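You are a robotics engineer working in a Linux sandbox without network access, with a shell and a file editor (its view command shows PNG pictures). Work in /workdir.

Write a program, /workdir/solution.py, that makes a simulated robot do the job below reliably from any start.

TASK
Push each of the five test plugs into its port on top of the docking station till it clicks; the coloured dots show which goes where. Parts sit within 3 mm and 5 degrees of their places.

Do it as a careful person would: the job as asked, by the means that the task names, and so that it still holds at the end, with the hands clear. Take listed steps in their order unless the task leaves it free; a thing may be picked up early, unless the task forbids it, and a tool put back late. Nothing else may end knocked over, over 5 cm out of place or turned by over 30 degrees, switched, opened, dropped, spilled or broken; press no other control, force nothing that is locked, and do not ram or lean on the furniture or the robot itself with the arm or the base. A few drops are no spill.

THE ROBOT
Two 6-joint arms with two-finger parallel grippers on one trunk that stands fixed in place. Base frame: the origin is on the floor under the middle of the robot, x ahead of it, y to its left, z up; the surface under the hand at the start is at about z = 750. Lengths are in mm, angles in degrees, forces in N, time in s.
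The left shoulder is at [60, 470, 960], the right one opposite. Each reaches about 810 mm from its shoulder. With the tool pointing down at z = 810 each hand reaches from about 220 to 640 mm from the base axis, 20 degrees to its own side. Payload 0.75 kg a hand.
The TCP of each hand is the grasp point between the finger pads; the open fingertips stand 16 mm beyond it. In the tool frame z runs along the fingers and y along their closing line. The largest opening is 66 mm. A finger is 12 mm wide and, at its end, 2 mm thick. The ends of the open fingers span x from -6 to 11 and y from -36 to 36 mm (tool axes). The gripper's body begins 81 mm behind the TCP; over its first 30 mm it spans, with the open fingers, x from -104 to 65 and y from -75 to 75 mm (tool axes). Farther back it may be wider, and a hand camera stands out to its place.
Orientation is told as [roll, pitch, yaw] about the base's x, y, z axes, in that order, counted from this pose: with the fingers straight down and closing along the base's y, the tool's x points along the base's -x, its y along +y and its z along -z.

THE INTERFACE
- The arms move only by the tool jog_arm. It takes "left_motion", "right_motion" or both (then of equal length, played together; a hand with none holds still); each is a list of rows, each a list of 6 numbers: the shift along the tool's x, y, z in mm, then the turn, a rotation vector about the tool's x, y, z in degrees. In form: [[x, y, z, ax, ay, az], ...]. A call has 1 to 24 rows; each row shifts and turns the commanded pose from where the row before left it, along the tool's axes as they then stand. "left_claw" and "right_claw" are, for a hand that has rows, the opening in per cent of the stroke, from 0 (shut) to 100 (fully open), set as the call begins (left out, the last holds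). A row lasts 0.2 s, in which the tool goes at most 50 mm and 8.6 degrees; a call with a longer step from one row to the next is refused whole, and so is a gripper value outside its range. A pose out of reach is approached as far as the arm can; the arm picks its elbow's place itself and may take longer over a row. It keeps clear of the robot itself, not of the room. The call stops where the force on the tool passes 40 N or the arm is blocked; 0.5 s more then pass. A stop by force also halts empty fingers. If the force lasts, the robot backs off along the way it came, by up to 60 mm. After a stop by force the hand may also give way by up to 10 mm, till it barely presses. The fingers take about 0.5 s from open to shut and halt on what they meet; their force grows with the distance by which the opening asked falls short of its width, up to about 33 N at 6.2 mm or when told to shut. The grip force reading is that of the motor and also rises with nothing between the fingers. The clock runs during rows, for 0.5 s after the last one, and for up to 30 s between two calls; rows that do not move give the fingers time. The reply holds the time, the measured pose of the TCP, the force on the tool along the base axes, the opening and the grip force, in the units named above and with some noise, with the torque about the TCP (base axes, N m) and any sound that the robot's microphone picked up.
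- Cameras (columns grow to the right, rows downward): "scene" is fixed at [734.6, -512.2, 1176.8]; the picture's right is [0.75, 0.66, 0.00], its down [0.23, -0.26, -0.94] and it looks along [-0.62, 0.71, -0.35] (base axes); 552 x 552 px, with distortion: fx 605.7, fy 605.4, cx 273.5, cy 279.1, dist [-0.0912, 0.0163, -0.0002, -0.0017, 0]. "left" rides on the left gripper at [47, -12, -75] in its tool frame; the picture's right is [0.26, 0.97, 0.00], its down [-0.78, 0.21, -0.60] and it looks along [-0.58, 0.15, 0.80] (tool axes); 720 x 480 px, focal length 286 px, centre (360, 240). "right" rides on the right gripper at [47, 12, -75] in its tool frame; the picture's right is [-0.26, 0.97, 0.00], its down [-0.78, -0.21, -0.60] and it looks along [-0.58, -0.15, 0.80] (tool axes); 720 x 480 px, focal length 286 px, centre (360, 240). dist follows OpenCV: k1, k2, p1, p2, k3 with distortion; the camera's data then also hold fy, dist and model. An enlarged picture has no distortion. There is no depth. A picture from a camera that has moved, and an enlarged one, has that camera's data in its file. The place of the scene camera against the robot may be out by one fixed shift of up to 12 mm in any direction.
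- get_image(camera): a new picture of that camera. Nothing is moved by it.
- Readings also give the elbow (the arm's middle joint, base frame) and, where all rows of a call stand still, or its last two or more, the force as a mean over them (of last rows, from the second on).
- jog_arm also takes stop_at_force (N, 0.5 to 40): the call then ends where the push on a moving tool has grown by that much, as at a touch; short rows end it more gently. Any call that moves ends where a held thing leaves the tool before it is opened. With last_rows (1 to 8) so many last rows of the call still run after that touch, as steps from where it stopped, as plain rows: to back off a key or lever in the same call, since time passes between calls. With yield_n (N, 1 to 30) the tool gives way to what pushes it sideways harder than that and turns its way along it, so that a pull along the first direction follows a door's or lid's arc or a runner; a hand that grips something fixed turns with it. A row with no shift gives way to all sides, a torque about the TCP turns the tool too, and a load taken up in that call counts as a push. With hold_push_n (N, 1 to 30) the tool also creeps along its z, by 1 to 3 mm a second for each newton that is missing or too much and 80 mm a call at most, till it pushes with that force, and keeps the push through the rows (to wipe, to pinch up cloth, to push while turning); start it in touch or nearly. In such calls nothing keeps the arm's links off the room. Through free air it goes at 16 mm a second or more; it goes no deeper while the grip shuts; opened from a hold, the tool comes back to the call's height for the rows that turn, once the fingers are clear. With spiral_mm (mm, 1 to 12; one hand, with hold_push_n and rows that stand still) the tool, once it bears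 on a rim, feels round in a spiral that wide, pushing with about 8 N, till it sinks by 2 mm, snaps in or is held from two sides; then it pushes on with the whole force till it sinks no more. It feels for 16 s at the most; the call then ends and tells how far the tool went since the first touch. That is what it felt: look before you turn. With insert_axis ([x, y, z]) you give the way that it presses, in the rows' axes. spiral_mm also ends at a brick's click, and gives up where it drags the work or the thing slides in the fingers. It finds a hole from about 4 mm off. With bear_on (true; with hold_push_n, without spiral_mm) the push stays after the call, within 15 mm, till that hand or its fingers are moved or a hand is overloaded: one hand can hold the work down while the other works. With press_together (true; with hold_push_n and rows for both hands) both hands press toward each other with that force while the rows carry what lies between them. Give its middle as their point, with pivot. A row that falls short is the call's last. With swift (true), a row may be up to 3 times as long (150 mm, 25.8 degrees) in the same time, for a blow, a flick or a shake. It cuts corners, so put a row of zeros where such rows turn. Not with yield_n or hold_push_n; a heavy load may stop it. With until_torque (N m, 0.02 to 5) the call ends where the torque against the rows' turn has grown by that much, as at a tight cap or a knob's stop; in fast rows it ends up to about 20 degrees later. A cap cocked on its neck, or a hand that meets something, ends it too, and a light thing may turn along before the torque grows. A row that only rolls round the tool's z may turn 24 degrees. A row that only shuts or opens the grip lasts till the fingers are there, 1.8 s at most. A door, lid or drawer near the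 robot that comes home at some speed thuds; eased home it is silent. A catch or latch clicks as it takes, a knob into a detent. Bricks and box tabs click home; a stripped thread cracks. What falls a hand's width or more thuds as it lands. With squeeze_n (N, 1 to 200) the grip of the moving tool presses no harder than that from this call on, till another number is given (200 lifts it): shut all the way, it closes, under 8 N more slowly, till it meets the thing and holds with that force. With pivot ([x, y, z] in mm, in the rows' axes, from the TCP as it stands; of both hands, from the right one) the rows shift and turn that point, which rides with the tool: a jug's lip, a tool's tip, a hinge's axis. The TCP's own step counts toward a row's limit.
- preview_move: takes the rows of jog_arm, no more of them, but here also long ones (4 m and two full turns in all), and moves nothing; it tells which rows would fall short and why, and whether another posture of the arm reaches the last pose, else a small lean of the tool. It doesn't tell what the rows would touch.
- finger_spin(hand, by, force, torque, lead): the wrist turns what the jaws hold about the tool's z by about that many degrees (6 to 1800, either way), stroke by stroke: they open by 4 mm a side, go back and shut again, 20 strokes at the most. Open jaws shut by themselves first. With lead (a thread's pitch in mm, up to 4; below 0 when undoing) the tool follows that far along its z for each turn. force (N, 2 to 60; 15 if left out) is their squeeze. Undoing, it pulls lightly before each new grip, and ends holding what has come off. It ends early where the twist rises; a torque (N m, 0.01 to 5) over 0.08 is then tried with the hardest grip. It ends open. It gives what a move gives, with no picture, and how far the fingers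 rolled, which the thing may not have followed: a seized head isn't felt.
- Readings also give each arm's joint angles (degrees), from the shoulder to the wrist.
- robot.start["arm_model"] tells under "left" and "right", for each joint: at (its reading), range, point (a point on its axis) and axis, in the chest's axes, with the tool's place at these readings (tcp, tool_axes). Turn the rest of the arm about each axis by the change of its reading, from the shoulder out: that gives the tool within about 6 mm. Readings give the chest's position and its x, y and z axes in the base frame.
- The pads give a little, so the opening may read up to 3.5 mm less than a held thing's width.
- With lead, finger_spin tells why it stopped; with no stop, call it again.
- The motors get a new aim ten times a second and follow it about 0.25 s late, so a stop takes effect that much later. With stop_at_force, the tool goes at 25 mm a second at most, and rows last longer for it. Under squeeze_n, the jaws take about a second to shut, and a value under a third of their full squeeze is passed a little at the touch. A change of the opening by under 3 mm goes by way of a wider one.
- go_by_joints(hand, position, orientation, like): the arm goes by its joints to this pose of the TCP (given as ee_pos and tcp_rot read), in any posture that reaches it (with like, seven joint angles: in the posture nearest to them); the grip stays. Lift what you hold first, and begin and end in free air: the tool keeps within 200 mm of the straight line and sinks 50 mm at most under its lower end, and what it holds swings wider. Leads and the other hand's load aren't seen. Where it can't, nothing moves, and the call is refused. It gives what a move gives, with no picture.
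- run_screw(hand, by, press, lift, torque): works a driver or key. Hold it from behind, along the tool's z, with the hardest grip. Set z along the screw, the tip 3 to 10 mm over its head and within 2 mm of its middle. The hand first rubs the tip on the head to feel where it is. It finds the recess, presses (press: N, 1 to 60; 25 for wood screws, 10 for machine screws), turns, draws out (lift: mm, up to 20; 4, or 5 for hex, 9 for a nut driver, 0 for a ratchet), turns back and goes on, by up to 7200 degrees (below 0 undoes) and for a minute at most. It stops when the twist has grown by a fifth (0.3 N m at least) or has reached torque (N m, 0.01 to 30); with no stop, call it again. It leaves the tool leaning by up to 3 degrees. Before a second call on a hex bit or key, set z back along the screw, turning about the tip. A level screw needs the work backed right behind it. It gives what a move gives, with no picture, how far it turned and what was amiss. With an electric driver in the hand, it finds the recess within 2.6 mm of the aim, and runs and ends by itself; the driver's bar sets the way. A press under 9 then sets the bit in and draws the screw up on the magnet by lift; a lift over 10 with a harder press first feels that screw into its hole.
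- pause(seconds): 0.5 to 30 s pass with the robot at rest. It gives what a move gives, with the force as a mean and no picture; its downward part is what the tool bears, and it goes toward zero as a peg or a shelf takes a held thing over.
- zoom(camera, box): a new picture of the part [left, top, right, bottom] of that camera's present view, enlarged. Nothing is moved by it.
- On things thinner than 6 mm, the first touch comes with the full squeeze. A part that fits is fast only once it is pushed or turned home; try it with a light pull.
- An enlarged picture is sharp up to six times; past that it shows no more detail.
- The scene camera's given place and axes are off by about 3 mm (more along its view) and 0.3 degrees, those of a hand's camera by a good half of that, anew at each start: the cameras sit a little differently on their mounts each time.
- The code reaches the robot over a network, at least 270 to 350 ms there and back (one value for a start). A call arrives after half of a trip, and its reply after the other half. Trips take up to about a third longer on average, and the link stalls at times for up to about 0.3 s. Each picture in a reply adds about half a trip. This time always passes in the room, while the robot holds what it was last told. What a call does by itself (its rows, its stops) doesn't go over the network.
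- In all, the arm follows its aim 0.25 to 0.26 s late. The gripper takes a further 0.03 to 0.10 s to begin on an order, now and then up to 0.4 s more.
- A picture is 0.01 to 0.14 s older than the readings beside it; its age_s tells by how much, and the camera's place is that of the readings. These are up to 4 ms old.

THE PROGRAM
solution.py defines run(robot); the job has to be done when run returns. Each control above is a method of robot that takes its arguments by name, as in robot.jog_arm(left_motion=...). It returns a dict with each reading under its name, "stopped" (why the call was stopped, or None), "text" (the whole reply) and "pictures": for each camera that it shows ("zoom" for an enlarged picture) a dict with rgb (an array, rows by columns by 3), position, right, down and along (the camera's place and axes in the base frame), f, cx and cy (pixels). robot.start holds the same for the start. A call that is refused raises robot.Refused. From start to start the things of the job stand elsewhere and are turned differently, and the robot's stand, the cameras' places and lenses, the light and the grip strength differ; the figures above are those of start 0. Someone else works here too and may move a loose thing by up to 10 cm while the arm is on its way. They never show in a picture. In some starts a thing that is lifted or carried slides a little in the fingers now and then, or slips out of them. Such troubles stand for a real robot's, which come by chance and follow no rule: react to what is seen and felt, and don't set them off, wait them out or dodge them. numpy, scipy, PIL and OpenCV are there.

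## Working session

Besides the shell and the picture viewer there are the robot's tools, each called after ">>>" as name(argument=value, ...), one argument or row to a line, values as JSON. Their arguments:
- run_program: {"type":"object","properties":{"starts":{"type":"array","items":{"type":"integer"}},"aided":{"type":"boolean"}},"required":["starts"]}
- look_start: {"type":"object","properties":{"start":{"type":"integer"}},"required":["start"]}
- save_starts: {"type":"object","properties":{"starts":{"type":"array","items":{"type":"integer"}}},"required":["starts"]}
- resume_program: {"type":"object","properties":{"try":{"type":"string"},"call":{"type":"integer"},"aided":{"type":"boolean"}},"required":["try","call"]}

Start 0 reads:
time: 0.0
left_ee_pos: [350.1, 229.5, 1084.6]
left_tcp_rot: [0.5, 0.4, 0.0]
left_force: [-0.5, -1.2, -0.3]
left_ft_torque: [-0.02, 0.0, 0.01]
left_width: 65.9
left_gripper_force: 0.1
left_joint angles: [39.7, 4.1, 0.0, 80.4, -0.1, 96.3, 39.6]
left_elbow: [123.6, 418.9, 1254.4]
right_ee_pos: [342.6, -88.6, 999.9]
right_tcp_rot: [-0.7, 0.5, 0.0]
right_force: [-0.4, 0.3, -0.3]
right_ft_torque: [0.0, 0.0, -0.01]
right_width: 66.2
right_gripper_force: 0.2
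right_joint angles: [53.5, 24.3, 0.0, 67.5, 0.0, 89.0, 53.4]
right_elbow: [164.5, -327.7, 1207.5]
chest position: [-0.1, -0.1, 960.0]
chest axes: [[1.0, 0.0, 0.0], [0.0, 1.0, 0.0], [0.0, 0.0, 1.0]]
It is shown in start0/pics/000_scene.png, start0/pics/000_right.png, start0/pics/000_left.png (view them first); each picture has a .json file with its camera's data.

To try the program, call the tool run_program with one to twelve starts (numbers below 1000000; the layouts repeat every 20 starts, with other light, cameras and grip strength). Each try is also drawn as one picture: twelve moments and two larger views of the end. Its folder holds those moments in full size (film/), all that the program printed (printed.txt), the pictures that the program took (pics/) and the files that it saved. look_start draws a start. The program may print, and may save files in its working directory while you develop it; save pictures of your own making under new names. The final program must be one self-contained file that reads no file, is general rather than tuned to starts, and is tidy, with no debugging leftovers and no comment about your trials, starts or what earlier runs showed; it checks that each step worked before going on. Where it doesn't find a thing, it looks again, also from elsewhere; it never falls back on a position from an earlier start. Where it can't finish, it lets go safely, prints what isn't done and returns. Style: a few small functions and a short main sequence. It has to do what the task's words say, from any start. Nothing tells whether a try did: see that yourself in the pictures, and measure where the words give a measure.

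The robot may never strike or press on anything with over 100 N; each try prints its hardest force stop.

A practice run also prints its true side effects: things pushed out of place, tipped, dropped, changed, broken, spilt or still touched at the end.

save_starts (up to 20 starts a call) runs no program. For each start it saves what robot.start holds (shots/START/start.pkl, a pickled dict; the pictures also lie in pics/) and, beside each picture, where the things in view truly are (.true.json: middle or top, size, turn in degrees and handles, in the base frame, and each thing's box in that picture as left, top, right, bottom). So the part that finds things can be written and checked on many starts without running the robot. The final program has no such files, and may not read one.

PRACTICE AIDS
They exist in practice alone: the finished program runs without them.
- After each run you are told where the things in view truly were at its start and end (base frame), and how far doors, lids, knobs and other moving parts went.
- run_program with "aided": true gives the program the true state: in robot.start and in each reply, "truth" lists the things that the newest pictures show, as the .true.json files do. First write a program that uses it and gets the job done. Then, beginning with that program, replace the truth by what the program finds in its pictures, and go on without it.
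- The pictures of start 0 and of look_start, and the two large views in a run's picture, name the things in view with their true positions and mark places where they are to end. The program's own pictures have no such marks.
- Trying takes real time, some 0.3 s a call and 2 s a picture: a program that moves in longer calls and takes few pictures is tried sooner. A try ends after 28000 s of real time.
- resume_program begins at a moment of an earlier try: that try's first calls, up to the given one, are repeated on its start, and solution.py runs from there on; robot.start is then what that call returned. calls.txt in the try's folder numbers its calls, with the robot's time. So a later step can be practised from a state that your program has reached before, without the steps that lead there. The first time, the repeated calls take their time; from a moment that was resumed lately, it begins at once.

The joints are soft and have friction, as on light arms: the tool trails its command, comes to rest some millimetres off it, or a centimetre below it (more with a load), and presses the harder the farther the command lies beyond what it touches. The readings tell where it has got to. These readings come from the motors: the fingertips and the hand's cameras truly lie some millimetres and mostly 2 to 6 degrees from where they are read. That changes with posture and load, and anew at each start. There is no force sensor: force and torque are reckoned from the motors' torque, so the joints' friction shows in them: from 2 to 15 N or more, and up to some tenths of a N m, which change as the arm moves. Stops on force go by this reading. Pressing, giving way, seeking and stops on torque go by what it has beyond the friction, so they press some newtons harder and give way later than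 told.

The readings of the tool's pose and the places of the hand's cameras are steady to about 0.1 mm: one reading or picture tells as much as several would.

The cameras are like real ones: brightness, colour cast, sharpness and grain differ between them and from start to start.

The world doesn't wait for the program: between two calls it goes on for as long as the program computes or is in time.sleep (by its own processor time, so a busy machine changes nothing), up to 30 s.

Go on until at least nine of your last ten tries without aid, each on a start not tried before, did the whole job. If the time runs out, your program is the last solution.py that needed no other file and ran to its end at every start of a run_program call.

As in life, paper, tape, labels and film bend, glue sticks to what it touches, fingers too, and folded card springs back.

```bash
cd /workdir; ls -laR . | head -50; cat start0/pics/*.json; nproc; free -g; python3 -c "import cv2, scipy, numpy; print(cv2.__version__, scipy.__version__, numpy.__version__)"; pip list 2>/dev/null
```

```text
.:
total 16
drwxr-xr-x  4 agent agent 4096 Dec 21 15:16 .
drwxr-xr-x 22 root  root  4096 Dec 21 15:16 ..
drwxr-xr-x  2 agent agent 4096 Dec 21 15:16 pics
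drwxr-xr-x  3 agent agent 4096 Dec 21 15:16 start0

./pics:
total 8
drwxr-xr-x 2 agent agent 4096 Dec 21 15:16 .
drwxr-xr-x 4 agent agent 4096 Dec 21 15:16 ..

./start0:
total 12
drwxr-xr-x 3 agent agent 4096 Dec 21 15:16 .
drwxr-xr-x 4 agent agent 4096 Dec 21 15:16 ..
drwxr-xr-x 2 agent agent 4096 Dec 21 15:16 pics

./start0/pics:
total 1564
drwxr-xr-x 2 agent agent   4096 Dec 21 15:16 .
drwxr-xr-x 3 agent agent   4096 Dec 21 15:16 ..
-rw-r--r-- 1 agent agent    193 Jan  1  1970 000_left.json
-rw-r--r-- 1 agent agent 607284 Jan  1  1970 000_left.png
-rw-r--r-- 1 agent agent    197 Jan  1  1970 000_right.json
-rw-r--r-- 1 agent agent 544831 Jan  1  1970 000_right.png
-rw-r--r-- 1 agent agent    274 Jan  1  1970 000_scene.json
-rw-r--r-- 1 agent agent 418195 Jan  1  1970 000_scene.png
{"position": [303.1, 216.4, 1160.1], "right": [-0.2553, 0.9668, 0.0103], "down": [0.78, 0.1997, 0.5931], "along": [0.5714, 0.1595, -0.805], "f": 285.5, "cx": 360.0, "cy": 240.0, "age_s": 0.016}{"position": [295.3, -75.5, 1075.7], "right": [0.2566, 0.9664, -0.0131], "down": [0.7798, -0.1991, 0.5934], "along": [0.5709, -0.1625, -0.8048], "f": 285.5, "cx": 360.0, "cy": 240.0, "age_s": 0.03}{"position": [734.6, -512.2, 1176.8], "right": [0.7521, 0.6591, 0.0], "down": [0.2279, -0.26, -0.9383], "along": [-0.6184, 0.7057, -0.3458], "f": 605.7, "cx": 273.5, "cy": 279.1, "fy": 605.4, "dist": [-0.0912, 0.0163, -0.0002, -0.0017, 0], "model": "radial", "age_s": 0.104}2
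               total        used        free      shared  buff/cache   available
Mem:               3           0           3           0           0           3
Swap:              0           0           0
4.12.0 1.16.1 2.3.5
```

View /workdir/start0/pics/000_scene.png

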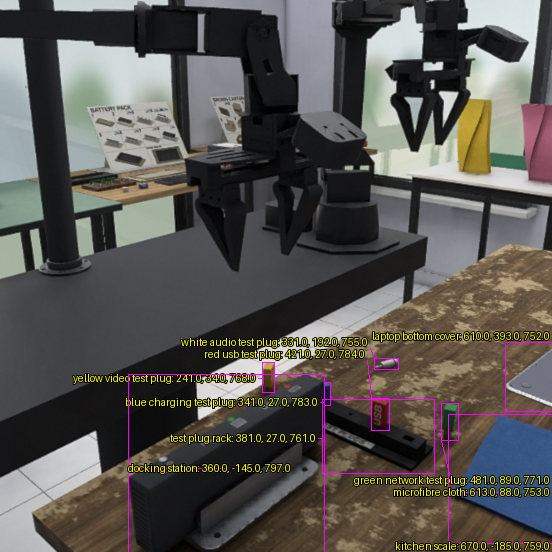

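View /workdir/start0/pics/000_right.png

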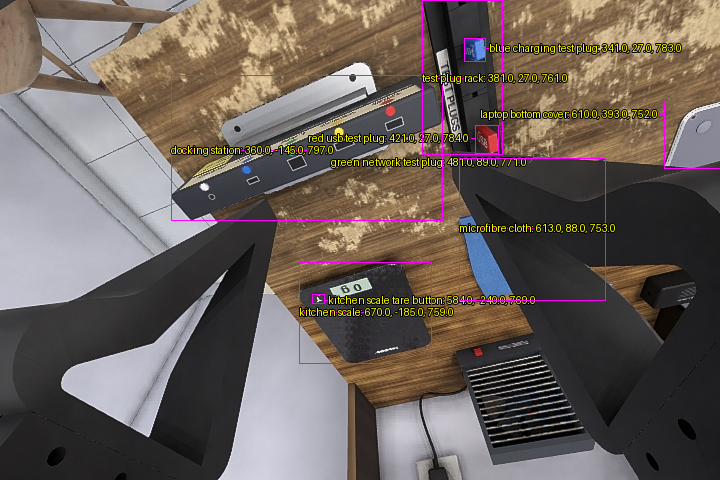

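View /workdir/start0/pics/000_left.png

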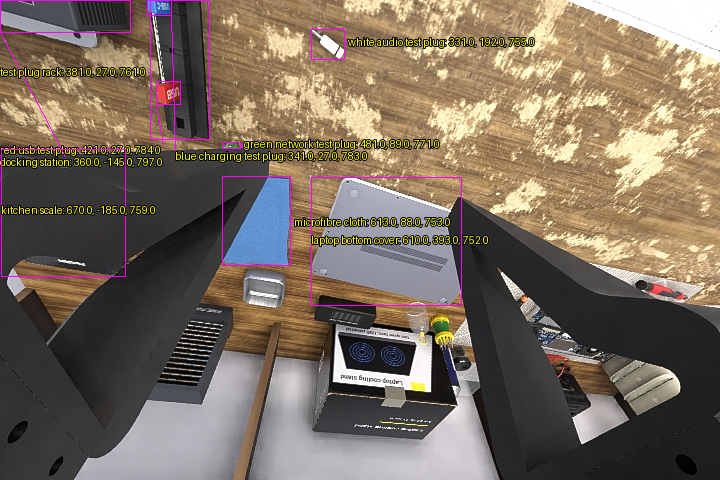

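>>> save_starts(
  starts=[0,1,2,3,4,5,6,7,8,9,10,11,12,13,14,15,16,17,18,19],
)

```text
shots/0: start.pkl, pics/000_scene.true.json, pics/000_right.true.json, pics/000_left.true.json
shots/1: start.pkl, pics/000_scene.true.json, pics/000_right.true.json, pics/000_left.true.json
shots/2: start.pkl, pics/000_scene.true.json, pics/000_right.true.json, pics/000_left.true.json
shots/3: start.pkl, pics/000_scene.true.json, pics/000_right.true.json, pics/000_left.true.json
shots/4: start.pkl, pics/000_scene.true.json, pics/000_right.true.json, pics/000_left.true.json
shots/5: start.pkl, pics/000_scene.true.json, pics/000_right.true.json, pics/000_left.true.json
shots/6: start.pkl, pics/000_scene.true.json, pics/000_right.true.json, pics/000_left.true.json
shots/7: start.pkl, pics/000_scene.true.json, pics/000_right.true.json, pics/000_left.true.json
shots/8: start.pkl, pics/000_scene.true.json, pics/000_right.true.json, pics/000_left.true.json
shots/9: start.pkl, pics/000_scene.true.json, pics/000_right.true.json, pics/000_left.true.json
shots/10: start.pkl, pics/000_scene.true.json, pics/000_right.true.json, pics/000_left.true.json
shots/11: start.pkl, pics/000_scene.true.json, pics/000_right.true.json, pics/000_left.true.json
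shots/12: start.pkl, pics/000_scene.true.json, pics/000_right.true.json, pics/000_left.true.json
shots/13: start.pkl, pics/000_scene.true.json, pics/000_right.true.json, pics/000_left.true.json
shots/14: start.pkl, pics/000_scene.true.json, pics/000_right.true.json, pics/000_left.true.json
shots/15: start.pkl, pics/000_scene.true.json, pics/000_right.true.json, pics/000_left.true.json
shots/16: start.pkl, pics/000_scene.true.json, pics/000_right.true.json, pics/000_left.true.json
shots/17: start.pkl, pics/000_scene.true.json, pics/000_right.true.json, pics/000_left.true.json
shots/18: start.pkl, pics/000_scene.true.json, pics/000_right.true.json, pics/000_left.true.json
shots/19: start.pkl, pics/000_scene.true.json, pics/000_right.true.json, pics/000_left.true.json
```

```bash
cd /workdir; ls shots/0 shots/0/pics; cat shots/0/pics/000_scene.true.json; echo; python3 -c "
import pickle
s=pickle.load(open('shots/0/start.pkl','rb'))
for k,v in s.items():
    if k=='pictures':
        for c,p in v.items(): print(c,{a:(b if a!='rgb' else b.shape) for a,b in p.items()})
    else: print(k,':',v)
"
```

```text
shots/0:
pics
start.pkl

shots/0/pics:
000_left.json
000_left.png
000_left.true.json
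000_right.json
000_right.png
000_right.true.json
000_scene.json
000_scene.png
000_scene.true.json
{"time_s": 0.0, "things": [{"name": "red usb test plug", "centre": [421.0, 27.0, 784.0], "size": [18.0, 9.0, 43.0], "yaw": 1.0, "tilt": 0, "foot_top_z": [763.0, 806.0], "box": [371, 398, 389, 430]}, {"name": "yellow video test plug", "centre": [241.0, 34.0, 768.0], "size": [21.0, 12.0, 37.0], "yaw": -62.0, "tilt": 0, "foot_top_z": [750.0, 787.0], "box": [262, 362, 274, 392]}, {"name": "green network test plug", "centre": [481.0, 89.0, 771.0], "size": [15.0, 14.0, 43.0], "yaw": 102.0, "tilt": 0, "foot_top_z": [750.0, 793.0], "box": [441, 403, 458, 440]}, {"name": "blue charging test plug", "centre": [341.0, 27.0, 783.0], "size": [14.0, 8.0, 34.0], "yaw": 1.0, "tilt": 0, "foot_top_z": [765.0, 800.0], "box": [324, 382, 330, 405]}, {"name": "white audio test plug", "centre": [331.0, 192.0, 755.0], "size": [11.0, 11.0, 42.0], "yaw": 160.0, "tilt": 90, "foot_top_z": [750.0, 761.0], "box": [374, 358, 398, 369]}, {"name": "docking station", "centre": [360.0, -145.0, 797.0], "size": [250.0, 30.0, 78.0], "yaw": -90.0, "tilt": 0, "foot_top_z": [758.0, 836.0], "box": [128, 374, 324, 559]}, {"name": "test plug rack", "centre": [381.0, 27.0, 761.0], "size": [200.0, 52.0, 22.0], "yaw": 1.0, "tilt": 0, "foot_top_z": [750.0, 772.0], "box": [322, 399, 434, 473]}, {"name": "kitchen scale tare button", "centre": [584.0, -240.0, 769.0], "handles": [[584.0, -240.0, 771.0]], "moves": "slides", "axis": [0.0, 0.0, -1.0], "now": -0.0, "shut_open": [0.0, 2.0]}, {"name": "microfibre cloth", "centre": [613.0, 88.0, 753.0], "corners": [[708.0, 10.0, 753.0], [689.0, 186.0, 753.0], [512.0, 168.0, 753.0], [532.0, -8.0, 753.0]], "top_z": 755.0, "box": [448, 414, 559, 543]}, {"name": "kitchen scale", "centre":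 [670.0, -185.0, 759.0], "size": [170.0, 220.0, 18.0], "yaw": -90.0, "tilt": 0, "foot_top_z": [750.0, 768.0], "box": [420, 553, 465, 565]}, {"name": "laptop bottom cover", "centre": [610.0, 393.0, 752.0], "size": [309.0, 217.0, 4.0], "yaw": -95.0, "tilt": 0, "foot_top_z": [750.0, 754.0], "box": [505, 342, 560, 411]}]}
stopped : None
text : time: 0.0
left_ee_pos: [350.1, 229.5, 1084.6]
left_tcp_rot: [0.5, 0.4, 0.0]
left_force: [-0.5, -1.2, -0.3]
left_ft_torque: [-0.02, 0.0, 0.01]
left_width: 65.9
left_gripper_force: 0.1
left_joint angles: [39.7, 4.1, 0.0, 80.4, -0.1, 96.3, 39.6]
left_elbow: [123.6, 418.9, 1254.4]
right_ee_pos: [342.6, -88.6, 999.9]
right_tcp_rot: [-0.7, 0.5, 0.0]
right_force: [-0.4, 0.3, -0.3]
right_ft_torque: [0.0, 0.0, -0.01]
right_width: 66.2
right_gripper_force: 0.2
right_joint angles: [53.5, 24.3, 0.0, 67.5, 0.0, 89.0, 53.4]
right_elbow: [164.5, -327.7, 1207.5]
chest position: [-0.1, -0.1, 960.0]
chest axes: [[1.0, 0.0, 0.0], [0.0, 1.0, 0.0], [0.0, 0.0, 1.0]]
time : 0.0
left_ee_pos : [350.1, 229.5, 1084.6]
left_tcp_rot : [0.5, 0.4, 0.0]
left_force : [-0.5, -1.2, -0.3]
left_ft_torque : [-0.02, 0.0, 0.01]
left_width : 65.9
left_gripper_force : 0.1
left_joint angles : [39.7, 4.1, 0.0, 80.4, -0.1, 96.3, 39.6]
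left_elbow : [123.6, 418.9, 1254.4]
right_ee_pos : [342.6, -88.6, 999.9]
right_tcp_rot : [-0.7, 0.5, 0.0]
right_force : [-0.4, 0.3, -0.3]
right_ft_torque : [0.0, 0.0, -0.01]
right_width : 66.2
right_gripper_force : 0.2
right_joint angles : [53.5, 24.3, 0.0, 67.5, 0.0, 89.0, 53.4]
right_elbow : [164.5, -327.7, 1207.5]
chest position : [-0.1, -0.1, 960.0]
chest axes : [[1.0, 0.0, 0.0], [0.0, 1.0, 0.0], [0.0, 0.0, 1.0]]
scene {'position': array([ 734.6, -512.2, 1176.8]), 'right': array([0.7521, 0.6591, 0.    ]), 'down': array([ 0.2279, -0.26  , -0.9383]), 'along': array([-0.6184,  0.7057, -0.3458]), 'f': 605.7, 'cx': 273.5, 'cy': 279.1, 'fy': 605.4, 'dist': array([-0.0912,  0.0163, -0.0002, -0.0017,  0.    ]), 'model': 'radial', 'age_s': 0.104, 'rgb': (552, 552, 3)}
right {'position': array([ 295.3,  -75.5, 1075.7]), 'right': array([ 0.2566,  0.9664, -0.0131]), 'down': array([ 0.7798, -0.1991,  0.5934]), 'along': array([ 0.5709, -0.1625, -0.8048]), 'f': 285.5, 'cx': 360.0, 'cy': 240.0, 'age_s': 0.03, 'rgb': (480, 720, 3)}
left {'position': array([ 303.1,  216.4, 1160.1]), 'right': array([-0.2553,  0.9668,  0.0103]), 'down': array([0.78  , 0.1997, 0.5931]), 'along': array([ 0.5714,  0.1595, -0.805 ]), 'f': 285.5, 'cx': 360.0, 'cy': 240.0, 'age_s': 0.016, 'rgb': (480, 720, 3)}
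arm_model : {'left': {'at': [39.68, 4.05, 0.0, 80.35, -0.07, 96.28, 39.61], 'range': [[-175.0, 175.0], [-104.0, 70.0], [0.0, 0.0], [2.0, 178.0], [-175.0, 175.0], [-105.0, 126.0], [-175.0, 175.0]], 'point': [[60.0, 470.0, -48.0], [60.0, 470.0, 0.0], [60.0, 470.0, 0.0], [122.0, 418.5, 295.0], [275.2, 291.4, 314.5], [351.8, 227.9, 324.3], [350.9, 228.8, 219.6]], 'axis': [[0.0, 0.0, -1.0], [0.6385, 0.7696, 0.0], [0.0, 0.0, 0.0], [0.6385, 0.7696, 0.0], [-0.7659, 0.6355, -0.0975], [0.6385, 0.7697, 0.0012], [0.0085, -0.0086, 0.9999]], 'slides': [False, False, False, False, False, False, False], 'tcp': [350.2, 229.6, 124.6], 'tool_axes': [[-1.0, 0.0003, 0.0077], [0.0004, 1.0, 0.0086], [-0.0077, 0.0086, -0.9999]]}, 'right': {'at': [53.45, 24.3, 0.0, 67.51, 0.01, 89.01, 53.41], 'range': [[-175.0, 175.0], [-104.0, 70.0], [0.0, 0.0], [2.0, 178.0], [-175.0, 175.0], [-105.0, 126.0], [-175.0, 175.0]], 'point': [[60.0, -470.0, -48.1], [60.0, -470.0, 0.0], [60.0, -470.0, 0.0], [165.8, -327.2, 248.9], [284.9, -166.6, 242.6], [344.4, -86.4, 239.4], [343.5, -87.6, 134.7]], 'axis': [[0.0, 0.0, 1.0], [-0.8033, 0.5955, 0.0], [0.0, 0.0, 0.0], [-0.8033, 0.5955, 0.0], [0.5952, 0.8029, -0.0316], [-0.8033, 0.5955, 0.0002], [-0.0087, -0.0114, -0.9999]], 'slides': [False, False, False, False, False, False, False], 'tcp': [342.7, -88.6, 39.7], 'tool_axes': [[-1.0, 0.0001, 0.008], [0.0, 0.9999, -0.0114], [-0.008, -0.0114, -0.9999]]}}
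```

```bash
cd /workdir; cat > show_truth.py <<'E'
import json,pickle,glob
for s in range(20):
    th={}
    for c in ('scene','right','left'):
        for t in json.load(open(f'shots/{s}/pics/000_{c}.true.json'))['things']:
            th.setdefault(t['name'],(t,[]))[1].append(c[0])
    st=pickle.load(open(f'shots/{s}/start.pkl','rb'))
    print('---',s,st['left_ee_pos'],st['right_ee_pos'],st['pictures']['scene']['position'],st['chest position'], st['arm_model']['left']['point'][1])
    for n,(t,c) in th.items():
        if 'plug' in n or 'dock' in n:
            print('   ',n.ljust(26),t['centre'],t['size'],t['yaw'],t['tilt'],t['foot_top_z'],''.join(c))
    print('    others:',[(n,[int(x) for x in t['centre']]) for n,(t,c) in th.items() if not('plug' in n or 'dock' in n) and 'centre' in t])
E
python3 show_truth.py
```

```text
--- 0 [350.1, 229.5, 1084.6] [342.6, -88.6, 999.9] [ 734.6 -512.2 1176.8] [-0.1, -0.1, 960.0] [60.0, 470.0, 0.0]
    red usb test plug          [421.0, 27.0, 784.0] [18.0, 9.0, 43.0] 1.0 0 [763.0, 806.0] srl
    yellow video test plug     [241.0, 34.0, 768.0] [21.0, 12.0, 37.0] -62.0 0 [750.0, 787.0] srl
    green network test plug    [481.0, 89.0, 771.0] [15.0, 14.0, 43.0] 102.0 0 [750.0, 793.0] srl
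    blue charging test plug    [341.0, 27.0, 783.0] [14.0, 8.0, 34.0] 1.0 0 [765.0, 800.0] srl
    white audio test plug      [331.0, 192.0, 755.0] [11.0, 11.0, 42.0] 160.0 90 [750.0, 761.0] srl
    docking station            [360.0, -145.0, 797.0] [250.0, 30.0, 78.0] -90.0 0 [758.0, 836.0] srl
    test plug rack             [381.0, 27.0, 761.0] [200.0, 52.0, 22.0] 1.0 0 [750.0, 772.0] srl
    others: [('kitchen scale tare button', [584, -240, 769]), ('microfibre cloth', [613, 88, 753]), ('kitchen scale', [670, -185, 759]), ('laptop bottom cover', [610, 393, 752])]
--- 1 [277.5, 85.9, 1053.0] [326.5, -136.5, 1001.4] [ 417.  -749.3 1231.4] [0.1, 0.1, 959.9] [60.0, 470.0, 0.0]
    red usb test plug          [407.0, 55.0, 784.0] [18.0, 9.0, 43.0] 0.0 0 [763.0, 806.0] srl
    yellow video test plug     [244.0, 56.0, 768.0] [21.0, 12.0, 37.0] -32.0 0 [750.0, 787.0] srl
    green network test plug    [461.0, -41.0, 771.0] [15.0, 14.0, 43.0] -79.0 0 [750.0, 793.0] srl
    blue charging test plug    [327.0, 55.0, 783.0] [14.0, 8.0, 34.0] 0.0 0 [765.0, 800.0] srl
    white audio test plug      [466.0, -112.0, 755.0] [11.0, 11.0, 42.0] -63.0 90 [750.0, 761.0] srl
    docking station            [360.0, -145.0, 797.0] [250.0, 30.0, 78.0] -90.0 0 [758.0, 836.0] srl
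    test plug rack             [367.0, 55.0, 761.0] [200.0, 52.0, 22.0] 0.0 0 [750.0, 772.0] srl
    others: [('kitchen scale tare button', [584, -240, 769]), ('kitchen scale', [670, -185, 759]), ('microfibre cloth', [613, 88, 753])]
--- 2 [358.3, 216.3, 1056.0] [332.6, -121.1, 1001.1] [ 729.2 -617.8 1257.9] [-0.1, -0.1, 960.1] [60.0, 470.0, 0.0]
    red usb test plug          [492.0, 44.0, 784.0] [18.0, 9.0, 43.0] 5.0 0 [763.0, 806.0] srl
    yellow video test plug     [489.0, 112.0, 768.0] [21.0, 12.0, 37.0] 66.0 0 [750.0, 787.0] srl
    green network test plug    [391.0, 120.0, 771.0] [15.0, 14.0, 43.0] 63.0 0 [750.0, 793.0] srl
    blue charging test plug    [412.0, 37.0, 783.0] [14.0, 8.0, 34.0] 5.0 0 [765.0, 800.0] srl
    white audio test plug      [557.0, 174.0, 755.0] [11.0, 11.0, 42.0] 20.0 90 [750.0, 761.0] srl
    docking station            [460.0, -145.0, 797.0] [250.0, 30.0, 78.0] -90.0 0 [758.0, 836.0] srl
    test plug rack             [452.0, 41.0, 761.0] [200.0, 52.0, 22.0] 5.0 0 [750.0, 772.0] srl
    others: [('kitchen scale tare button', [684, -240, 769])]
--- 3 [377.2, 181.2, 1001.5] [273.9, -97.2, 1071.4] [-198.8 -496.6 1188.2] [-0.0, 0.0, 960.0] [60.0, 470.0, 0.0]
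    red usb test plug          [440.0, 28.0, 784.0] [18.0, 9.0, 43.0] -6.0 0 [763.0, 806.0] srl
    yellow video test plug     [369.0, 74.0, 758.0] [21.0, 12.0, 37.0] 175.0 75 [748.0, 769.0] srl
    green network test plug    [412.0, 136.0, 771.0] [15.0, 14.0, 43.0] -101.0 0 [750.0, 793.0] srl
    blue charging test plug    [360.0, 37.0, 783.0] [14.0, 8.0, 34.0] -6.0 0 [765.0, 800.0] srl
    white audio test plug      [261.0, -16.0, 755.0] [11.0, 11.0, 42.0] 43.0 90 [750.0, 761.0] srl
    test plug rack             [400.0, 32.0, 761.0] [200.0, 52.0, 22.0] -6.0 0 [750.0, 772.0] srl
    docking station            [360.0, -145.0, 797.0] [250.0, 30.0, 78.0] -90.0 0 [758.0, 836.0] srl
    others: [('microfibre cloth', [613, 88, 753]), ('laptop bottom cover', [610, 393, 752]), ('steel screw dish', [750, 150, 765])]
--- 4 [369.8, 391.6, 1095.8] [289.7, 0.2, 1033.3] [ 353.9  832.3 1253.7] [0.1, 0.1, 960.0] [60.0, 470.0, 0.0]
    red usb test plug          [407.0, 155.0, 784.0] [18.0, 9.0, 43.0] 0.0 0 [763.0, 806.0] srl
    yellow video test plug     [252.0, 93.0, 768.0] [21.0, 12.0, 37.0] 179.0 0 [750.0, 787.0] srl
    green network test plug    [398.0, 194.0, 771.0] [15.0, 14.0, 43.0] -154.0 0 [750.0, 793.0] srl
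    blue charging test plug    [327.0, 155.0, 783.0] [14.0, 8.0, 34.0] 0.0 0 [765.0, 800.0] srl
    white audio test plug      [335.0, 228.0, 755.0] [11.0, 11.0, 42.0] 170.0 90 [750.0, 761.0] srl
    docking station            [360.0, -45.0, 797.0] [250.0, 30.0, 78.0] -90.0 0 [758.0, 836.0] srl
    test plug rack             [367.0, 155.0, 761.0] [200.0, 52.0, 22.0] 0.0 0 [750.0, 772.0] srl
    others: [('kitchen scale tare button', [584, -140, 769]), ('laptop bottom cover', [610, 493, 752])]
--- 5 [309.4, 350.9, 1110.7] [353.8, -18.8, 999.0] [ 317.9 -583.6 1216.1] [0.0, -0.1, 960.3] [60.0, 470.0, 0.0]
    red usb test plug          [404.0, 142.0, 784.0] [18.0, 9.0, 43.0] -1.0 0 [763.0, 806.0] srl
    yellow video test plug     [347.0, 198.0, 768.0] [21.0, 12.0, 37.0] -152.0 0 [750.0, 787.0] srl
    green network test plug    [430.0, 292.0, 771.0] [15.0, 14.0, 43.0] -30.0 0 [750.0, 793.0] srl
    blue charging test plug    [324.0, 144.0, 783.0] [14.0, 8.0, 34.0] -1.0 0 [765.0, 800.0] srl
    white audio test plug      [381.0, 271.0, 755.0] [11.0, 11.0, 42.0] 166.0 90 [750.0, 761.0] srl
    docking station            [360.0, -45.0, 797.0] [250.0, 30.0, 78.0] -90.0 0 [758.0, 836.0] srl
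    test plug rack             [364.0, 143.0, 761.0] [200.0, 52.0, 22.0] -1.0 0 [750.0, 772.0] srl
    others: [('kitchen scale tare button', [584, -140, 769]), ('kitchen scale', [670, -85, 759]), ('microfibre cloth', [613, 188, 753])]
--- 6 [280.8, 74.7, 1073.5] [294.5, -196.9, 1116.2] [ 666.6 -704.9 1169.1] [-0.2, -0.2, 959.8] [60.0, 470.0, 0.0]
    red usb test plug          [435.0, 42.0, 784.0] [18.0, 9.0, 43.0] 2.0 0 [763.0, 806.0] srl
    yellow video test plug     [496.0, -76.0, 768.0] [21.0, 12.0, 37.0] -125.0 0 [750.0, 787.0] srl
    green network test plug    [446.0, -21.0, 771.0] [15.0, 14.0, 43.0] -14.0 0 [750.0, 793.0] srl
    blue charging test plug    [355.0, 39.0, 783.0] [14.0, 8.0, 34.0] 2.0 0 [765.0, 800.0] srl
    white audio test plug      [528.0, -125.0, 755.0] [11.0, 11.0, 42.0] 155.0 90 [750.0, 761.0] srl
    test plug rack             [395.0, 41.0, 761.0] [200.0, 52.0, 22.0] 2.0 0 [750.0, 772.0] srl
    docking station            [410.0, -195.0, 797.0] [250.0, 30.0, 78.0] -90.0 0 [758.0, 836.0] srl
    others: []
--- 7 [404.3, 231.0, 1001.5] [337.0, -106.9, 1001.2] [ 314.9   95.4 1653.8] [0.0, -0.0, 960.0] [60.0, 470.0, 0.0]
    red usb test plug          [447.0, 129.0, 784.0] [18.0, 9.0, 43.0] 0.0 0 [763.0, 806.0] srl
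    yellow video test plug     [394.0, 183.0, 768.0] [21.0, 12.0, 37.0] -167.0 0 [750.0, 787.0] srl
    green network test plug    [392.0, 67.0, 771.0] [15.0, 14.0, 43.0] -168.0 0 [750.0, 793.0] srl
    blue charging test plug    [367.0, 128.0, 783.0] [14.0, 8.0, 34.0] 0.0 0 [765.0, 800.0] srl
    white audio test plug      [289.0, -36.0, 755.0] [11.0, 11.0, 42.0] -106.0 90 [750.0, 761.0] srl
    docking station            [410.0, -95.0, 797.0] [250.0, 30.0, 78.0] -90.0 0 [758.0, 836.0] srl
    test plug rack             [407.0, 128.0, 761.0] [200.0, 52.0, 22.0] 0.0 0 [750.0, 772.0] srl
    others: [('microfibre cloth', [663, 138, 753]), ('kitchen scale tare button', [634, -190, 769]), ('laptop bottom cover', [660, 443, 752])]
--- 8 [334.9, 250.6, 1036.2] [285.5, -52.9, 1072.3] [ 624.1 -637.  1078.3] [0.1, 0.0, 959.9] [60.0, 470.0, 0.0]
    red usb test plug          [499.0, 121.0, 784.0] [18.0, 9.0, 43.0] 2.0 0 [763.0, 806.0] srl
    yellow video test plug     [524.0, 176.0, 768.0] [21.0, 12.0, 37.0] 144.0 0 [750.0, 787.0] srl
    green network test plug    [340.0, 178.0, 771.0] [15.0, 14.0, 43.0] -33.0 0 [750.0, 793.0] srl
    blue charging test plug    [419.0, 119.0, 783.0] [14.0, 8.0, 34.0] 2.0 0 [765.0, 800.0] srl
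    white audio test plug      [324.0, -5.0, 755.0] [11.0, 11.0, 42.0] 176.0 90 [750.0, 761.0] srl
    docking station            [410.0, -95.0, 797.0] [250.0, 30.0, 78.0] -90.0 0 [758.0, 836.0] srl
    test plug rack             [459.0, 120.0, 761.0] [200.0, 52.0, 22.0] 2.0 0 [750.0, 772.0] srl
    others: []
--- 9 [326.1, 138.6, 1001.4] [339.9, -99.0, 999.7] [ 521.  -694.2 1237.4] [-0.0, 0.0, 960.1] [60.0, 470.0, 0.0]
    red usb test plug          [442.0, 34.0, 784.0] [18.0, 9.0, 43.0] -8.0 0 [763.0, 806.0] srl
    yellow video test plug     [455.0, 116.0, 768.0] [21.0, 12.0, 37.0] 176.0 0 [750.0, 787.0] srl
    green network test plug    [274.0, -28.0, 771.0] [15.0, 14.0, 43.0] 74.0 0 [750.0, 793.0] srl
    blue charging test plug    [363.0, 46.0, 783.0] [14.0, 8.0, 34.0] -8.0 0 [765.0, 800.0] srl
    white audio test plug      [304.0, 106.0, 755.0] [11.0, 11.0, 42.0] -81.0 90 [750.0, 761.0] srl
    docking station            [360.0, -145.0, 797.0] [250.0, 30.0, 78.0] -90.0 0 [758.0, 836.0] srl
    test plug rack             [403.0, 40.0, 761.0] [200.0, 52.0, 22.0] -8.0 0 [750.0, 772.0] srl
    others: [('kitchen scale tare button', [584, -240, 769]), ('microfibre cloth', [613, 88, 753]), ('kitchen scale', [670, -185, 759])]
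--- 10 [360.2, 212.8, 1029.7] [333.0, -121.4, 1045.7] [ 564.2 -668.5 1141.7] [0.0, 0.1, 960.0] [60.0, 470.0, 0.0]
    red usb test plug          [448.0, 39.0, 784.0] [18.0, 9.0, 43.0] 2.0 0 [763.0, 806.0] srl
    yellow video test plug     [434.0, 101.0, 768.0] [21.0, 12.0, 37.0] -118.0 0 [750.0, 787.0] srl
    green network test plug    [302.0, -37.0, 771.0] [15.0, 14.0, 43.0] 155.0 0 [750.0, 793.0] srl
    blue charging test plug    [368.0, 36.0, 783.0] [14.0, 8.0, 34.0] 2.0 0 [765.0, 800.0] srl
    white audio test plug      [481.0, 91.0, 755.0] [11.0, 11.0, 42.0] 26.0 90 [750.0, 761.0] srl
    docking station            [360.0, -145.0, 797.0] [250.0, 30.0, 78.0] -90.0 0 [758.0, 836.0] srl
    test plug rack             [408.0, 38.0, 761.0] [200.0, 52.0, 22.0] 2.0 0 [750.0, 772.0] srl
    others: [('kitchen scale tare button', [584, -240, 769]), ('microfibre cloth', [613, 88, 753]), ('laptop bottom cover', [610, 393, 752]), ('kitchen scale', [670, -185, 759])]
--- 11 [367.3, 200.5, 1044.7] [281.9, -68.1, 1054.8] [ 919. -469. 1151.] [-0.1, -0.2, 960.0] [60.0, 470.0, 0.0]
    red usb test plug          [534.0, 83.0, 784.0] [18.0, 9.0, 43.0] -5.0 0 [763.0, 806.0] srl
    yellow video test plug     [346.0, 92.0, 768.0] [21.0, 12.0, 37.0] -82.0 0 [750.0, 787.0] srl
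    green network test plug    [439.0, 180.0, 771.0] [15.0, 14.0, 43.0] -134.0 0 [750.0, 793.0] srl
    blue charging test plug    [455.0, 90.0, 783.0] [14.0, 8.0, 34.0] -5.0 0 [765.0, 800.0] srl
    white audio test plug      [533.0, 200.0, 755.0] [11.0, 11.0, 42.0] -89.0 90 [750.0, 761.0] srl
    docking station            [460.0, -95.0, 797.0] [250.0, 30.0, 78.0] -90.0 0 [758.0, 836.0] srl
    test plug rack             [494.0, 86.0, 761.0] [200.0, 52.0, 22.0] -5.0 0 [750.0, 772.0] srl
    others: []
--- 12 [340.4, 97.9, 1030.2] [379.3, -176.1, 1000.5] [ 765.6 -592.3 1183.7] [-0.1, 0.3, 960.0] [60.0, 470.0, 0.0]
    red usb test plug          [479.0, 27.0, 784.0] [18.0, 9.0, 43.0] 6.0 0 [763.0, 806.0] srl
    yellow video test plug     [330.0, 55.0, 760.0] [21.0, 12.0, 37.0] 3.0 90 [750.0, 771.0] srl
    green network test plug    [476.0, 108.0, 771.0] [15.0, 14.0, 43.0] 30.0 0 [750.0, 793.0] srl
    blue charging test plug    [399.0, 19.0, 783.0] [14.0, 8.0, 34.0] 6.0 0 [765.0, 800.0] srl
    white audio test plug      [284.0, -129.0, 755.0] [11.0, 11.0, 42.0] 116.0 90 [750.0, 761.0] srl
    docking station            [410.0, -195.0, 797.0] [250.0, 30.0, 78.0] -90.0 0 [758.0, 836.0] srl
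    test plug rack             [439.0, 23.0, 761.0] [200.0, 52.0, 22.0] 6.0 0 [750.0, 772.0] srl
    others: [('kitchen scale tare button', [634, -290, 769]), ('kitchen scale', [720, -235, 759]), ('microfibre cloth', [663, 38, 753])]
--- 13 [430.8, 241.1, 1000.8] [328.5, -131.7, 1001.3] [ 717.8 -515.2 1231.3] [0.1, -0.2, 960.2] [60.0, 470.0, 0.0]
    red usb test plug          [461.0, 45.0, 784.0] [18.0, 9.0, 43.0] -9.0 0 [763.0, 806.0] srl
    yellow video test plug     [420.0, 132.0, 768.0] [21.0, 12.0, 37.0] -158.0 0 [750.0, 787.0] srl
    green network test plug    [308.0, -30.0, 771.0] [15.0, 14.0, 43.0] -50.0 0 [750.0, 793.0] srl
    blue charging test plug    [382.0, 58.0, 783.0] [14.0, 8.0, 34.0] -9.0 0 [765.0, 800.0] srl
    white audio test plug      [349.0, 140.0, 755.0] [11.0, 11.0, 42.0] 10.0 90 [750.0, 761.0] srl
    docking station            [410.0, -145.0, 797.0] [250.0, 30.0, 78.0] -90.0 0 [758.0, 836.0] srl
    test plug rack             [422.0, 51.0, 761.0] [200.0, 52.0, 22.0] -9.0 0 [750.0, 772.0] srl
    others: [('laptop bottom cover', [660, 393, 752]), ('microfibre cloth', [663, 88, 753]), ('kitchen scale tare button', [634, -240, 769])]
--- 14 [406.5, 272.9, 1024.0] [337.5, -107.2, 1046.2] [-190.4 -488.4 1199.5] [-0.0, 0.1, 960.2] [60.0, 470.0, 0.0]
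    red usb test plug          [386.0, 44.0, 784.0] [18.0, 9.0, 43.0] 0.0 0 [763.0, 806.0] srl
    yellow video test plug     [306.0, 121.0, 768.0] [21.0, 12.0, 37.0] -95.0 0 [750.0, 787.0] srl
    green network test plug    [467.0, 125.0, 771.0] [15.0, 14.0, 43.0] 113.0 0 [750.0, 793.0] srl
    blue charging test plug    [306.0, 44.0, 783.0] [14.0, 8.0, 34.0] 0.0 0 [765.0, 800.0] srl
    white audio test plug      [486.0, 74.0, 755.0] [11.0, 11.0, 42.0] -150.0 90 [750.0, 761.0] srl
    docking station            [360.0, -145.0, 797.0] [250.0, 30.0, 78.0] -90.0 0 [758.0, 836.0] srl
    test plug rack             [346.0, 44.0, 761.0] [200.0, 52.0, 22.0] 0.0 0 [750.0, 772.0] srl
    others: [('laptop bottom cover', [610, 393, 752]), ('microfibre cloth', [613, 88, 753]), ('kitchen scale tare button', [584, -240, 769]), ('kitchen scale', [670, -185, 759])]
--- 15 [279.0, 79.5, 1073.2] [354.7, -222.3, 1070.3] [ 422.2  601.  1139.5] [-0.0, -0.0, 960.0] [60.0, 470.0, 0.0]
    red usb test plug          [407.0, 5.0, 784.0] [18.0, 9.0, 43.0] 0.0 0 [763.0, 806.0] srl
    yellow video test plug     [361.0, -33.0, 768.0] [21.0, 12.0, 37.0] 40.0 0 [750.0, 787.0] srl
    green network test plug    [283.0, -49.0, 771.0] [15.0, 14.0, 43.0] -68.0 0 [750.0, 793.0] srl
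    blue charging test plug    [327.0, 5.0, 783.0] [14.0, 8.0, 34.0] 0.0 0 [765.0, 800.0] srl
    white audio test plug      [477.0, 5.0, 755.0] [11.0, 11.0, 42.0] 172.0 90 [750.0, 761.0] srl
    docking station            [360.0, -195.0, 797.0] [250.0, 30.0, 78.0] -90.0 0 [758.0, 836.0] srl
    test plug rack             [367.0, 5.0, 761.0] [200.0, 52.0, 22.0] 0.0 0 [750.0, 772.0] srl
    others: [('kitchen scale tare button', [584, -290, 769]), ('kitchen scale', [670, -235, 759])]
--- 16 [314.3, 164.2, 1077.4] [344.5, -80.5, 999.2] [ 986.2 -347.3 1201.7] [0.1, 0.0, 959.9] [60.0, 470.0, 0.0]
    red usb test plug          [490.0, 112.0, 784.0] [18.0, 9.0, 43.0] 2.0 0 [763.0, 806.0] srl
    yellow video test plug     [557.0, 41.0, 768.0] [21.0, 12.0, 37.0] -72.0 0 [750.0, 787.0] srl
    green network test plug    [564.0, 210.0, 771.0] [15.0, 14.0, 43.0] 161.0 0 [750.0, 793.0] srl
    blue charging test plug    [410.0, 109.0, 783.0] [14.0, 8.0, 34.0] 2.0 0 [765.0, 800.0] srl
    white audio test plug      [565.0, -43.0, 755.0] [11.0, 11.0, 42.0] 97.0 90 [750.0, 761.0] srl
    docking station            [460.0, -95.0, 797.0] [250.0, 30.0, 78.0] -90.0 0 [758.0, 836.0] srl
    test plug rack             [450.0, 110.0, 761.0] [200.0, 52.0, 22.0] 2.0 0 [750.0, 772.0] srl
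    others: [('kitchen scale tare button', [684, -190, 769])]
--- 17 [339.4, 98.9, 1000.3] [317.2, -157.0, 1028.8] [ 497.6 -711.9 1200.4] [-0.0, -0.1, 960.2] [60.0, 470.0, 0.0]
    red usb test plug          [407.0, 55.0, 784.0] [18.0, 9.0, 43.0] 0.0 0 [763.0, 806.0] srl
    yellow video test plug     [449.0, -88.0, 768.0] [21.0, 12.0, 37.0] 106.0 0 [750.0, 787.0] srl
    green network test plug    [273.0, 112.0, 771.0] [15.0, 14.0, 43.0] 163.0 0 [750.0, 793.0] srl
    blue charging test plug    [327.0, 55.0, 783.0] [14.0, 8.0, 34.0] 0.0 0 [765.0, 800.0] srl
    white audio test plug      [471.0, -118.0, 755.0] [11.0, 11.0, 42.0] -72.0 90 [750.0, 761.0] srl
    docking station            [360.0, -145.0, 797.0] [250.0, 30.0, 78.0] -90.0 0 [758.0, 836.0] srl
    test plug rack             [367.0, 55.0, 761.0] [200.0, 52.0, 22.0] 0.0 0 [750.0, 772.0] srl
    others: [('microfibre cloth', [613, 88, 753]), ('kitchen scale tare button', [584, -240, 769]), ('kitchen scale', [670, -185, 759])]
--- 18 [359.0, 213.8, 1066.5] [343.3, -85.8, 999.7] [ 772.4  527.1 1157.7] [0.0, 0.1, 960.1] [60.0, 470.0, 0.0]
    red usb test plug          [411.0, 125.0, 784.0] [18.0, 9.0, 43.0] 5.0 0 [763.0, 806.0] srl
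    yellow video test plug     [449.0, 202.0, 768.0] [21.0, 12.0, 37.0] -172.0 0 [750.0, 787.0] srl
    green network test plug    [435.0, 7.0, 771.0] [15.0, 14.0, 43.0] 32.0 0 [750.0, 793.0] srl
    blue charging test plug    [331.0, 119.0, 783.0] [14.0, 8.0, 34.0] 5.0 0 [765.0, 800.0] srl
    white audio test plug      [415.0, 27.0, 756.0] [11.0, 11.0, 42.0] 95.0 90 [748.0, 763.0] srl
    docking station            [360.0, -95.0, 797.0] [250.0, 30.0, 78.0] -90.0 0 [758.0, 836.0] srl
    test plug rack             [371.0, 122.0, 761.0] [200.0, 52.0, 22.0] 5.0 0 [750.0, 772.0] srl
    others: [('kitchen scale tare button', [584, -190, 769]), ('kitchen scale', [670, -135, 759]), ('microfibre cloth', [613, 138, 753])]
--- 19 [349.7, 230.1, 1069.7] [350.7, -44.9, 999.1] [ 796.1 -450.5 1175.9] [0.1, -0.1, 960.0] [60.0, 470.0, 0.0]
    red usb test plug          [407.0, 105.0, 784.0] [18.0, 9.0, 43.0] 0.0 0 [763.0, 806.0] srl
    yellow video test plug     [433.0, 53.0, 768.0] [21.0, 12.0, 37.0] -45.0 0 [750.0, 787.0] srl
    green network test plug    [259.0, 196.0, 771.0] [15.0, 14.0, 43.0] 99.0 0 [750.0, 793.0] srl
    blue charging test plug    [327.0, 105.0, 783.0] [14.0, 8.0, 34.0] 0.0 0 [765.0, 800.0] srl
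    white audio test plug      [457.0, 169.0, 755.0] [11.0, 11.0, 42.0] -157.0 90 [750.0, 761.0] srl
    docking station            [360.0, -95.0, 797.0] [250.0, 30.0, 78.0] -90.0 0 [758.0, 836.0] srl
    test plug rack             [367.0, 105.0, 761.0] [200.0, 52.0, 22.0] 0.0 0 [750.0, 772.0] srl
    others: [('kitchen scale tare button', [584, -190, 769]), ('microfibre cloth', [613, 138, 753]), ('kitchen scale', [670, -135, 759])]
```

```bash
cd /workdir; mkdir -p v; python3 -c "
import cv2,numpy as np
for c in ('scene','right','left'):
  for k in range(0,20,10):
    ims=[cv2.imread(f'shots/{s}/pics/000_{c}.png') for s in range(k,k+10)]
    for i,im in enumerate(ims): cv2.putText(im,str(k+i),(5,30),0,1,(0,0,255),2)
    if c=='scene':
        ims+= [ims[0]*0]*2
        M=np.vstack([np.hstack(ims[i:i+4]) for i in (0,4,8)])
    else:
        ims+= [ims[0]*0]*2
        M=np.vstack([np.hstack(ims[i:i+3]) for i in (0,3,6,9)])
    cv2.imwrite(f'v/m_{c}_{k}.jpg',M,[1,90])
"
```

```text
(no output)
```

View /workdir/v/m_right_0.jpg

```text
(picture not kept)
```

View /workdir/v/m_right_10.jpg

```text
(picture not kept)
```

View /workdir/v/m_scene_0.jpg

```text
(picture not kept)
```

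```bash
cd /workdir; cat > lib0.py <<'E'
import numpy as np, pickle, cv2, time
from scipy.spatial.transform import Rotation as Rot
R0=np.diag([-1.,1,-1])
def rpy2R(r): return Rot.from_euler('xyz',r,degrees=True).as_matrix()@R0
def pose(rep,h): return np.array(rep[h+'_ee_pos']),rpy2R(rep[h+'_tcp_rot'])
LOG=[]
def log(tag,rep):
    d={k:v for k,v in rep.items()}
    LOG.append((tag,d)); return rep
def rows_to(p0,Ra,p1,Rb,step=30,ang=7,n=None):
    rv=Rot.from_matrix(Ra.T@Rb).as_rotvec(degrees=True)
    if n is None: n=int(max(1,np.ceil(np.linalg.norm(p1-p0)/step),np.ceil(np.linalg.norm(rv)/ang)))
    rows=[];R=Ra
    for i in range(n):
        rows.append(list(R.T@(p1-p0)/n)+list(rv/n))
        R=R@Rot.from_rotvec(rv/n,degrees=True).as_matrix()
    return [[float(x) for x in r] for r in rows]
E
cat > e1.py <<'E'
def run(robot):
    rep=log('start',robot.start)
    th={t['name'].split()[0]:t for t in rep['truth']} if isinstance(rep['truth'],list) else None
    print(rep['truth'])
    cmd={h:pose(rep,h) for h in ('left','right')}
    def go(h,p,R,**k):
        p=np.array(p,float)
        rows=rows_to(*cmd[h],p,R)
        while rows:
            r=robot.jog_arm(**{h+'_motion':rows[:24]},**k); rows=rows[24:]
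        cmd[h]=(p,R)
        print('go',h,p,'->',r[h+'_ee_pos'],r[h+'_tcp_rot'],r[h+'_force'],r['time'],r['stopped'],list(r.get('pictures',{})))
        return log('go',r)
    r=go('right',[360,-145,900],R0)
    print(r['text'])
    r=log('img',robot.get_image(camera='right')); print(r['text'])
    for b in ([240,100,480,260],[120,100,360,260],[360,60,600,220]):
        r=log('zoom',robot.zoom(camera='right',box=b)); print(r['text'], {k:(v if k!='rgb' else v.shape) for k,v in r['pictures']['zoom'].items()})
    for i in range(3):
        r=robot.jog_arm(right_motion=[[0]*6]*2); print('still',r['right_ee_pos'],r['right_tcp_rot'])
    for i in range(6):
        r=robot.jog_arm(right_motion=[[0,1,0,0,0,0]]); print('y+1',r['right_ee_pos'],r['right_tcp_rot'])
    for i in range(6):
        r=robot.jog_arm(right_motion=[[0,-1,0,0,0,0]]); print('y-1',r['right_ee_pos'],r['right_tcp_rot'])
    for i in range(6):
        r=robot.jog_arm(right_motion=[[0,0,1,0,0,0]]); print('z+1',r['right_ee_pos'],r['right_tcp_rot'])
    for i in range(6):
        r=robot.jog_arm(right_motion=[[0,0,-1,0,0,0]]); print('z-1',r['right_ee_pos'],r['right_tcp_rot'])
    r=go('right',[360,-100,870],R0)
    r=log('img',robot.get_image(camera='right'))
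    r=log('zoom',robot.zoom(camera='right',box=[240,100,480,260]))
    r=go('right',[360,-100,950],R0)
    r=go('left',[331,192,830],R0)
    r=log('img',robot.get_image(camera='left'))
    r=log('zoom',robot.zoom(camera='left',box=[240,40,480,200]))
    r=log('zoom',robot.zoom(camera='scene',box=[340,340,470,470]))
    r=log('zoom',robot.zoom(camera='scene',box=[230,350,330,450]))
    pickle.dump(LOG,open('log.pkl','wb'))
E
cat lib0.py e1.py > solution.py
```

```text
(no output)
```

>>> run_program(
  starts=[0],
  aided=true,
)

```text
start 0: the program ran to its end; ended at 42 s after 41 calls; force stops 0; side effects: none; picture: runs/002_start0/film.png
truly, at the start (base frame, mm): red usb test plug middle [421.0, 27.0, 784.0], turned 1.0 degrees; yellow video test plug middle [241.0, 34.0, 768.0], turned -62.0 degrees; green network test plug middle [481.0, 89.0, 771.0], turned 102.0 degrees; blue charging test plug middle [341.0, 27.0, 783.0], turned 1.0 degrees; white audio test plug middle [331.0, 192.0, 755.0], turned 160.0 degrees; docking station middle [360.0, -145.0, 797.0], turned -90.0 degrees; test plug rack middle [381.0, 27.0, 761.0], turned 1.0 degrees; kitchen scale tare button middle [584.0, -240.0, 769.0], slid to -0.0 (shut 0.0, open 2.0); microfibre cloth middle [613.0, 88.0, 753.0]; kitchen scale middle [670.0, -185.0, 759.0], turned -90.0 degrees; laptop bottom cover middle [610.0, 393.0, 752.0], turned -95.0 degrees
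truly, at the end (base frame, mm): red usb test plug middle [421.0, 27.0, 784.0], turned 1.0 degrees; yellow video test plug middle [241.0, 34.0, 768.0], turned -62.0 degrees; green network test plug middle [481.0, 89.0, 771.0], turned 102.0 degrees; blue charging test plug middle [341.0, 27.0, 783.0], turned 1.0 degrees; white audio test plug middle [331.0, 192.0, 755.0], turned 160.0 degrees; docking station middle [360.0, -145.0, 797.0], turned -90.0 degrees; test plug rack middle [381.0, 27.0, 761.0], turned 1.0 degrees; microfibre cloth middle [613.0, 88.0, 753.0]; kitchen scale tare button middle [584.0, -240.0, 769.0], slid to -0.0 (shut 0.0, open 2.0); laptop bottom cover middle [610.0, 393.0, 752.0], turned -95.0 degrees; kitchen scale middle [670.0, -185.0, 759.0], turned -90.0 degrees; steel screw dish middle [750.0, 150.0, 765.0], turned -90.0 degrees
truly, parts that move: kitchen scale tare button slides from 0 (shut) to 2 (open) mm: -0 at the start, -0 to -0 on the way, -0 at the end
osition: [-0.1, -0.1, 960.0]
chest axes: [[1.0, 0.0, 0.0], [0.0, 1.0, 0.0], [0.0, 0.0, 1.0]]
taken
3.00 times; it has an f, cx and cy of its own {'position': array([ 312.1, -129.2,  968.9]), 'right': array([ 0.2518,  0.9677, -0.0138]), 'down': array([ 0.7832, -0.1954,  0.5903]), 'along': array([ 0.5685, -0.1594, -0.8071]), 'f': 856.6, 'cx': 360.0, 'cy': 420.0, 'age_s': 0.029, 'rgb': (480, 720, 3)}
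3.00 times; it has an f, cx and cy of its own {'position': array([ 312.1, -129.3,  968.9]), 'right': array([ 0.2519,  0.9677, -0.0138]), 'down': array([ 0.7831, -0.1955,  0.5903]), 'along': array([ 0.5685, -0.1595, -0.8071]), 'f': 856.6, 'cx': 720.0, 'cy': 420.0, 'age_s': 0.033, 'rgb': (480, 720, 3)}
3.00 times; it has an f, cx and cy of its own {'position': array([ 312.1, -129.3,  969. ]), 'right': array([ 0.252 ,  0.9676, -0.0137]), 'down': array([ 0.7831, -0.1955,  0.5903]), 'along': array([ 0.5685, -0.1595, -0.8071]), 'f': 856.6, 'cx': 0.0, 'cy': 540.0, 'age_s': 0.022, 'rgb': (480, 720, 3)}
still [359.4, -142.6, 893.0] [-0.6, 0.7, 0.2]
still [359.4, -142.7, 893.0] [-0.6, 0.7, 0.2]
still [359.4, -142.8, 893.1] [-0.6, 0.7, 0.2]
y+1 [359.4, -142.9, 893.2] [-0.6, 0.7, 0.2]
y+1 [359.4, -143.0, 893.3] [-0.6, 0.7, 0.2]
y+1 [359.5, -142.9, 893.5] [-0.6, 0.6, 0.2]
y+1 [359.6, -142.8, 893.8] [-0.6, 0.6, 0.2]
y+1 [359.1, -142.1, 894.2] [-0.5, 0.6, 0.2]
y+1 [359.5, -140.7, 895.6] [-0.4, 0.4, 0.2]
y-1 [359.6, -140.3, 896.1] [-0.3, 0.4, 0.2]
y-1 [359.6, -140.1, 896.1] [-0.3, 0.4, 0.2]
y-1 [359.6, -140.1, 896.3] [-0.3, 0.4, 0.2]
y-1 [359.3, -142.0, 895.0] [-0.5, 0.6, 0.3]
y-1 [360.3, -142.9, 895.1] [-0.5, 0.5, 0.3]
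y-1 [360.0, -144.3, 893.6] [-0.6, 0.6, 0.3]
z+1 [360.1, -144.6, 892.8] [-0.5, 0.6, 0.3]
z+1 [360.1, -144.6, 892.7] [-0.5, 0.6, 0.3]
z+1 [360.0, -144.6, 892.4] [-0.4, 0.5, 0.3]
z+1 [359.9, -144.7, 892.4] [-0.4, 0.5, 0.3]
z+1 [359.9, -144.7, 891.7] [-0.4, 0.4, 0.3]
z+1 [360.0, -144.7, 891.6] [-0.3, 0.4, 0.3]
z-1 [359.9, -144.8, 891.5] [-0.3, 0.4, 0.3]
z-1 [359.8, -144.9, 891.5] [-0.3, 0.4, 0.3]
z-1 [359.8, -145.0, 891.6] [-0.3, 0.4, 0.3]
z-1 [359.5, -145.1, 891.9] [-0.4, 0.5, 0.3]
z-1 [359.3, -145.4, 892.1] [-0.5, 0.6, 0.3]
z-1 [359.4, -145.4, 892.4] [-0.5, 0.6, 0.2]
go right [ 360. -100.  870.] -> [359.9, -101.8, 874.3] [0.0, 0.1, 0.2] [-7.8, -8.8, 0.2] 34.8 None []
go right [ 360. -100.  950.] -> [360.5, -100.7, 938.9] [-1.2, 1.1, 0.2] [0.3, -0.8, -5.6] 37.4 None []
go left [331. 192. 830.] -> [333.8, 190.4, 836.0] [-0.5, -0.6, 0.1] [1.7, -1.4, 3.5] 40.1 None []
```

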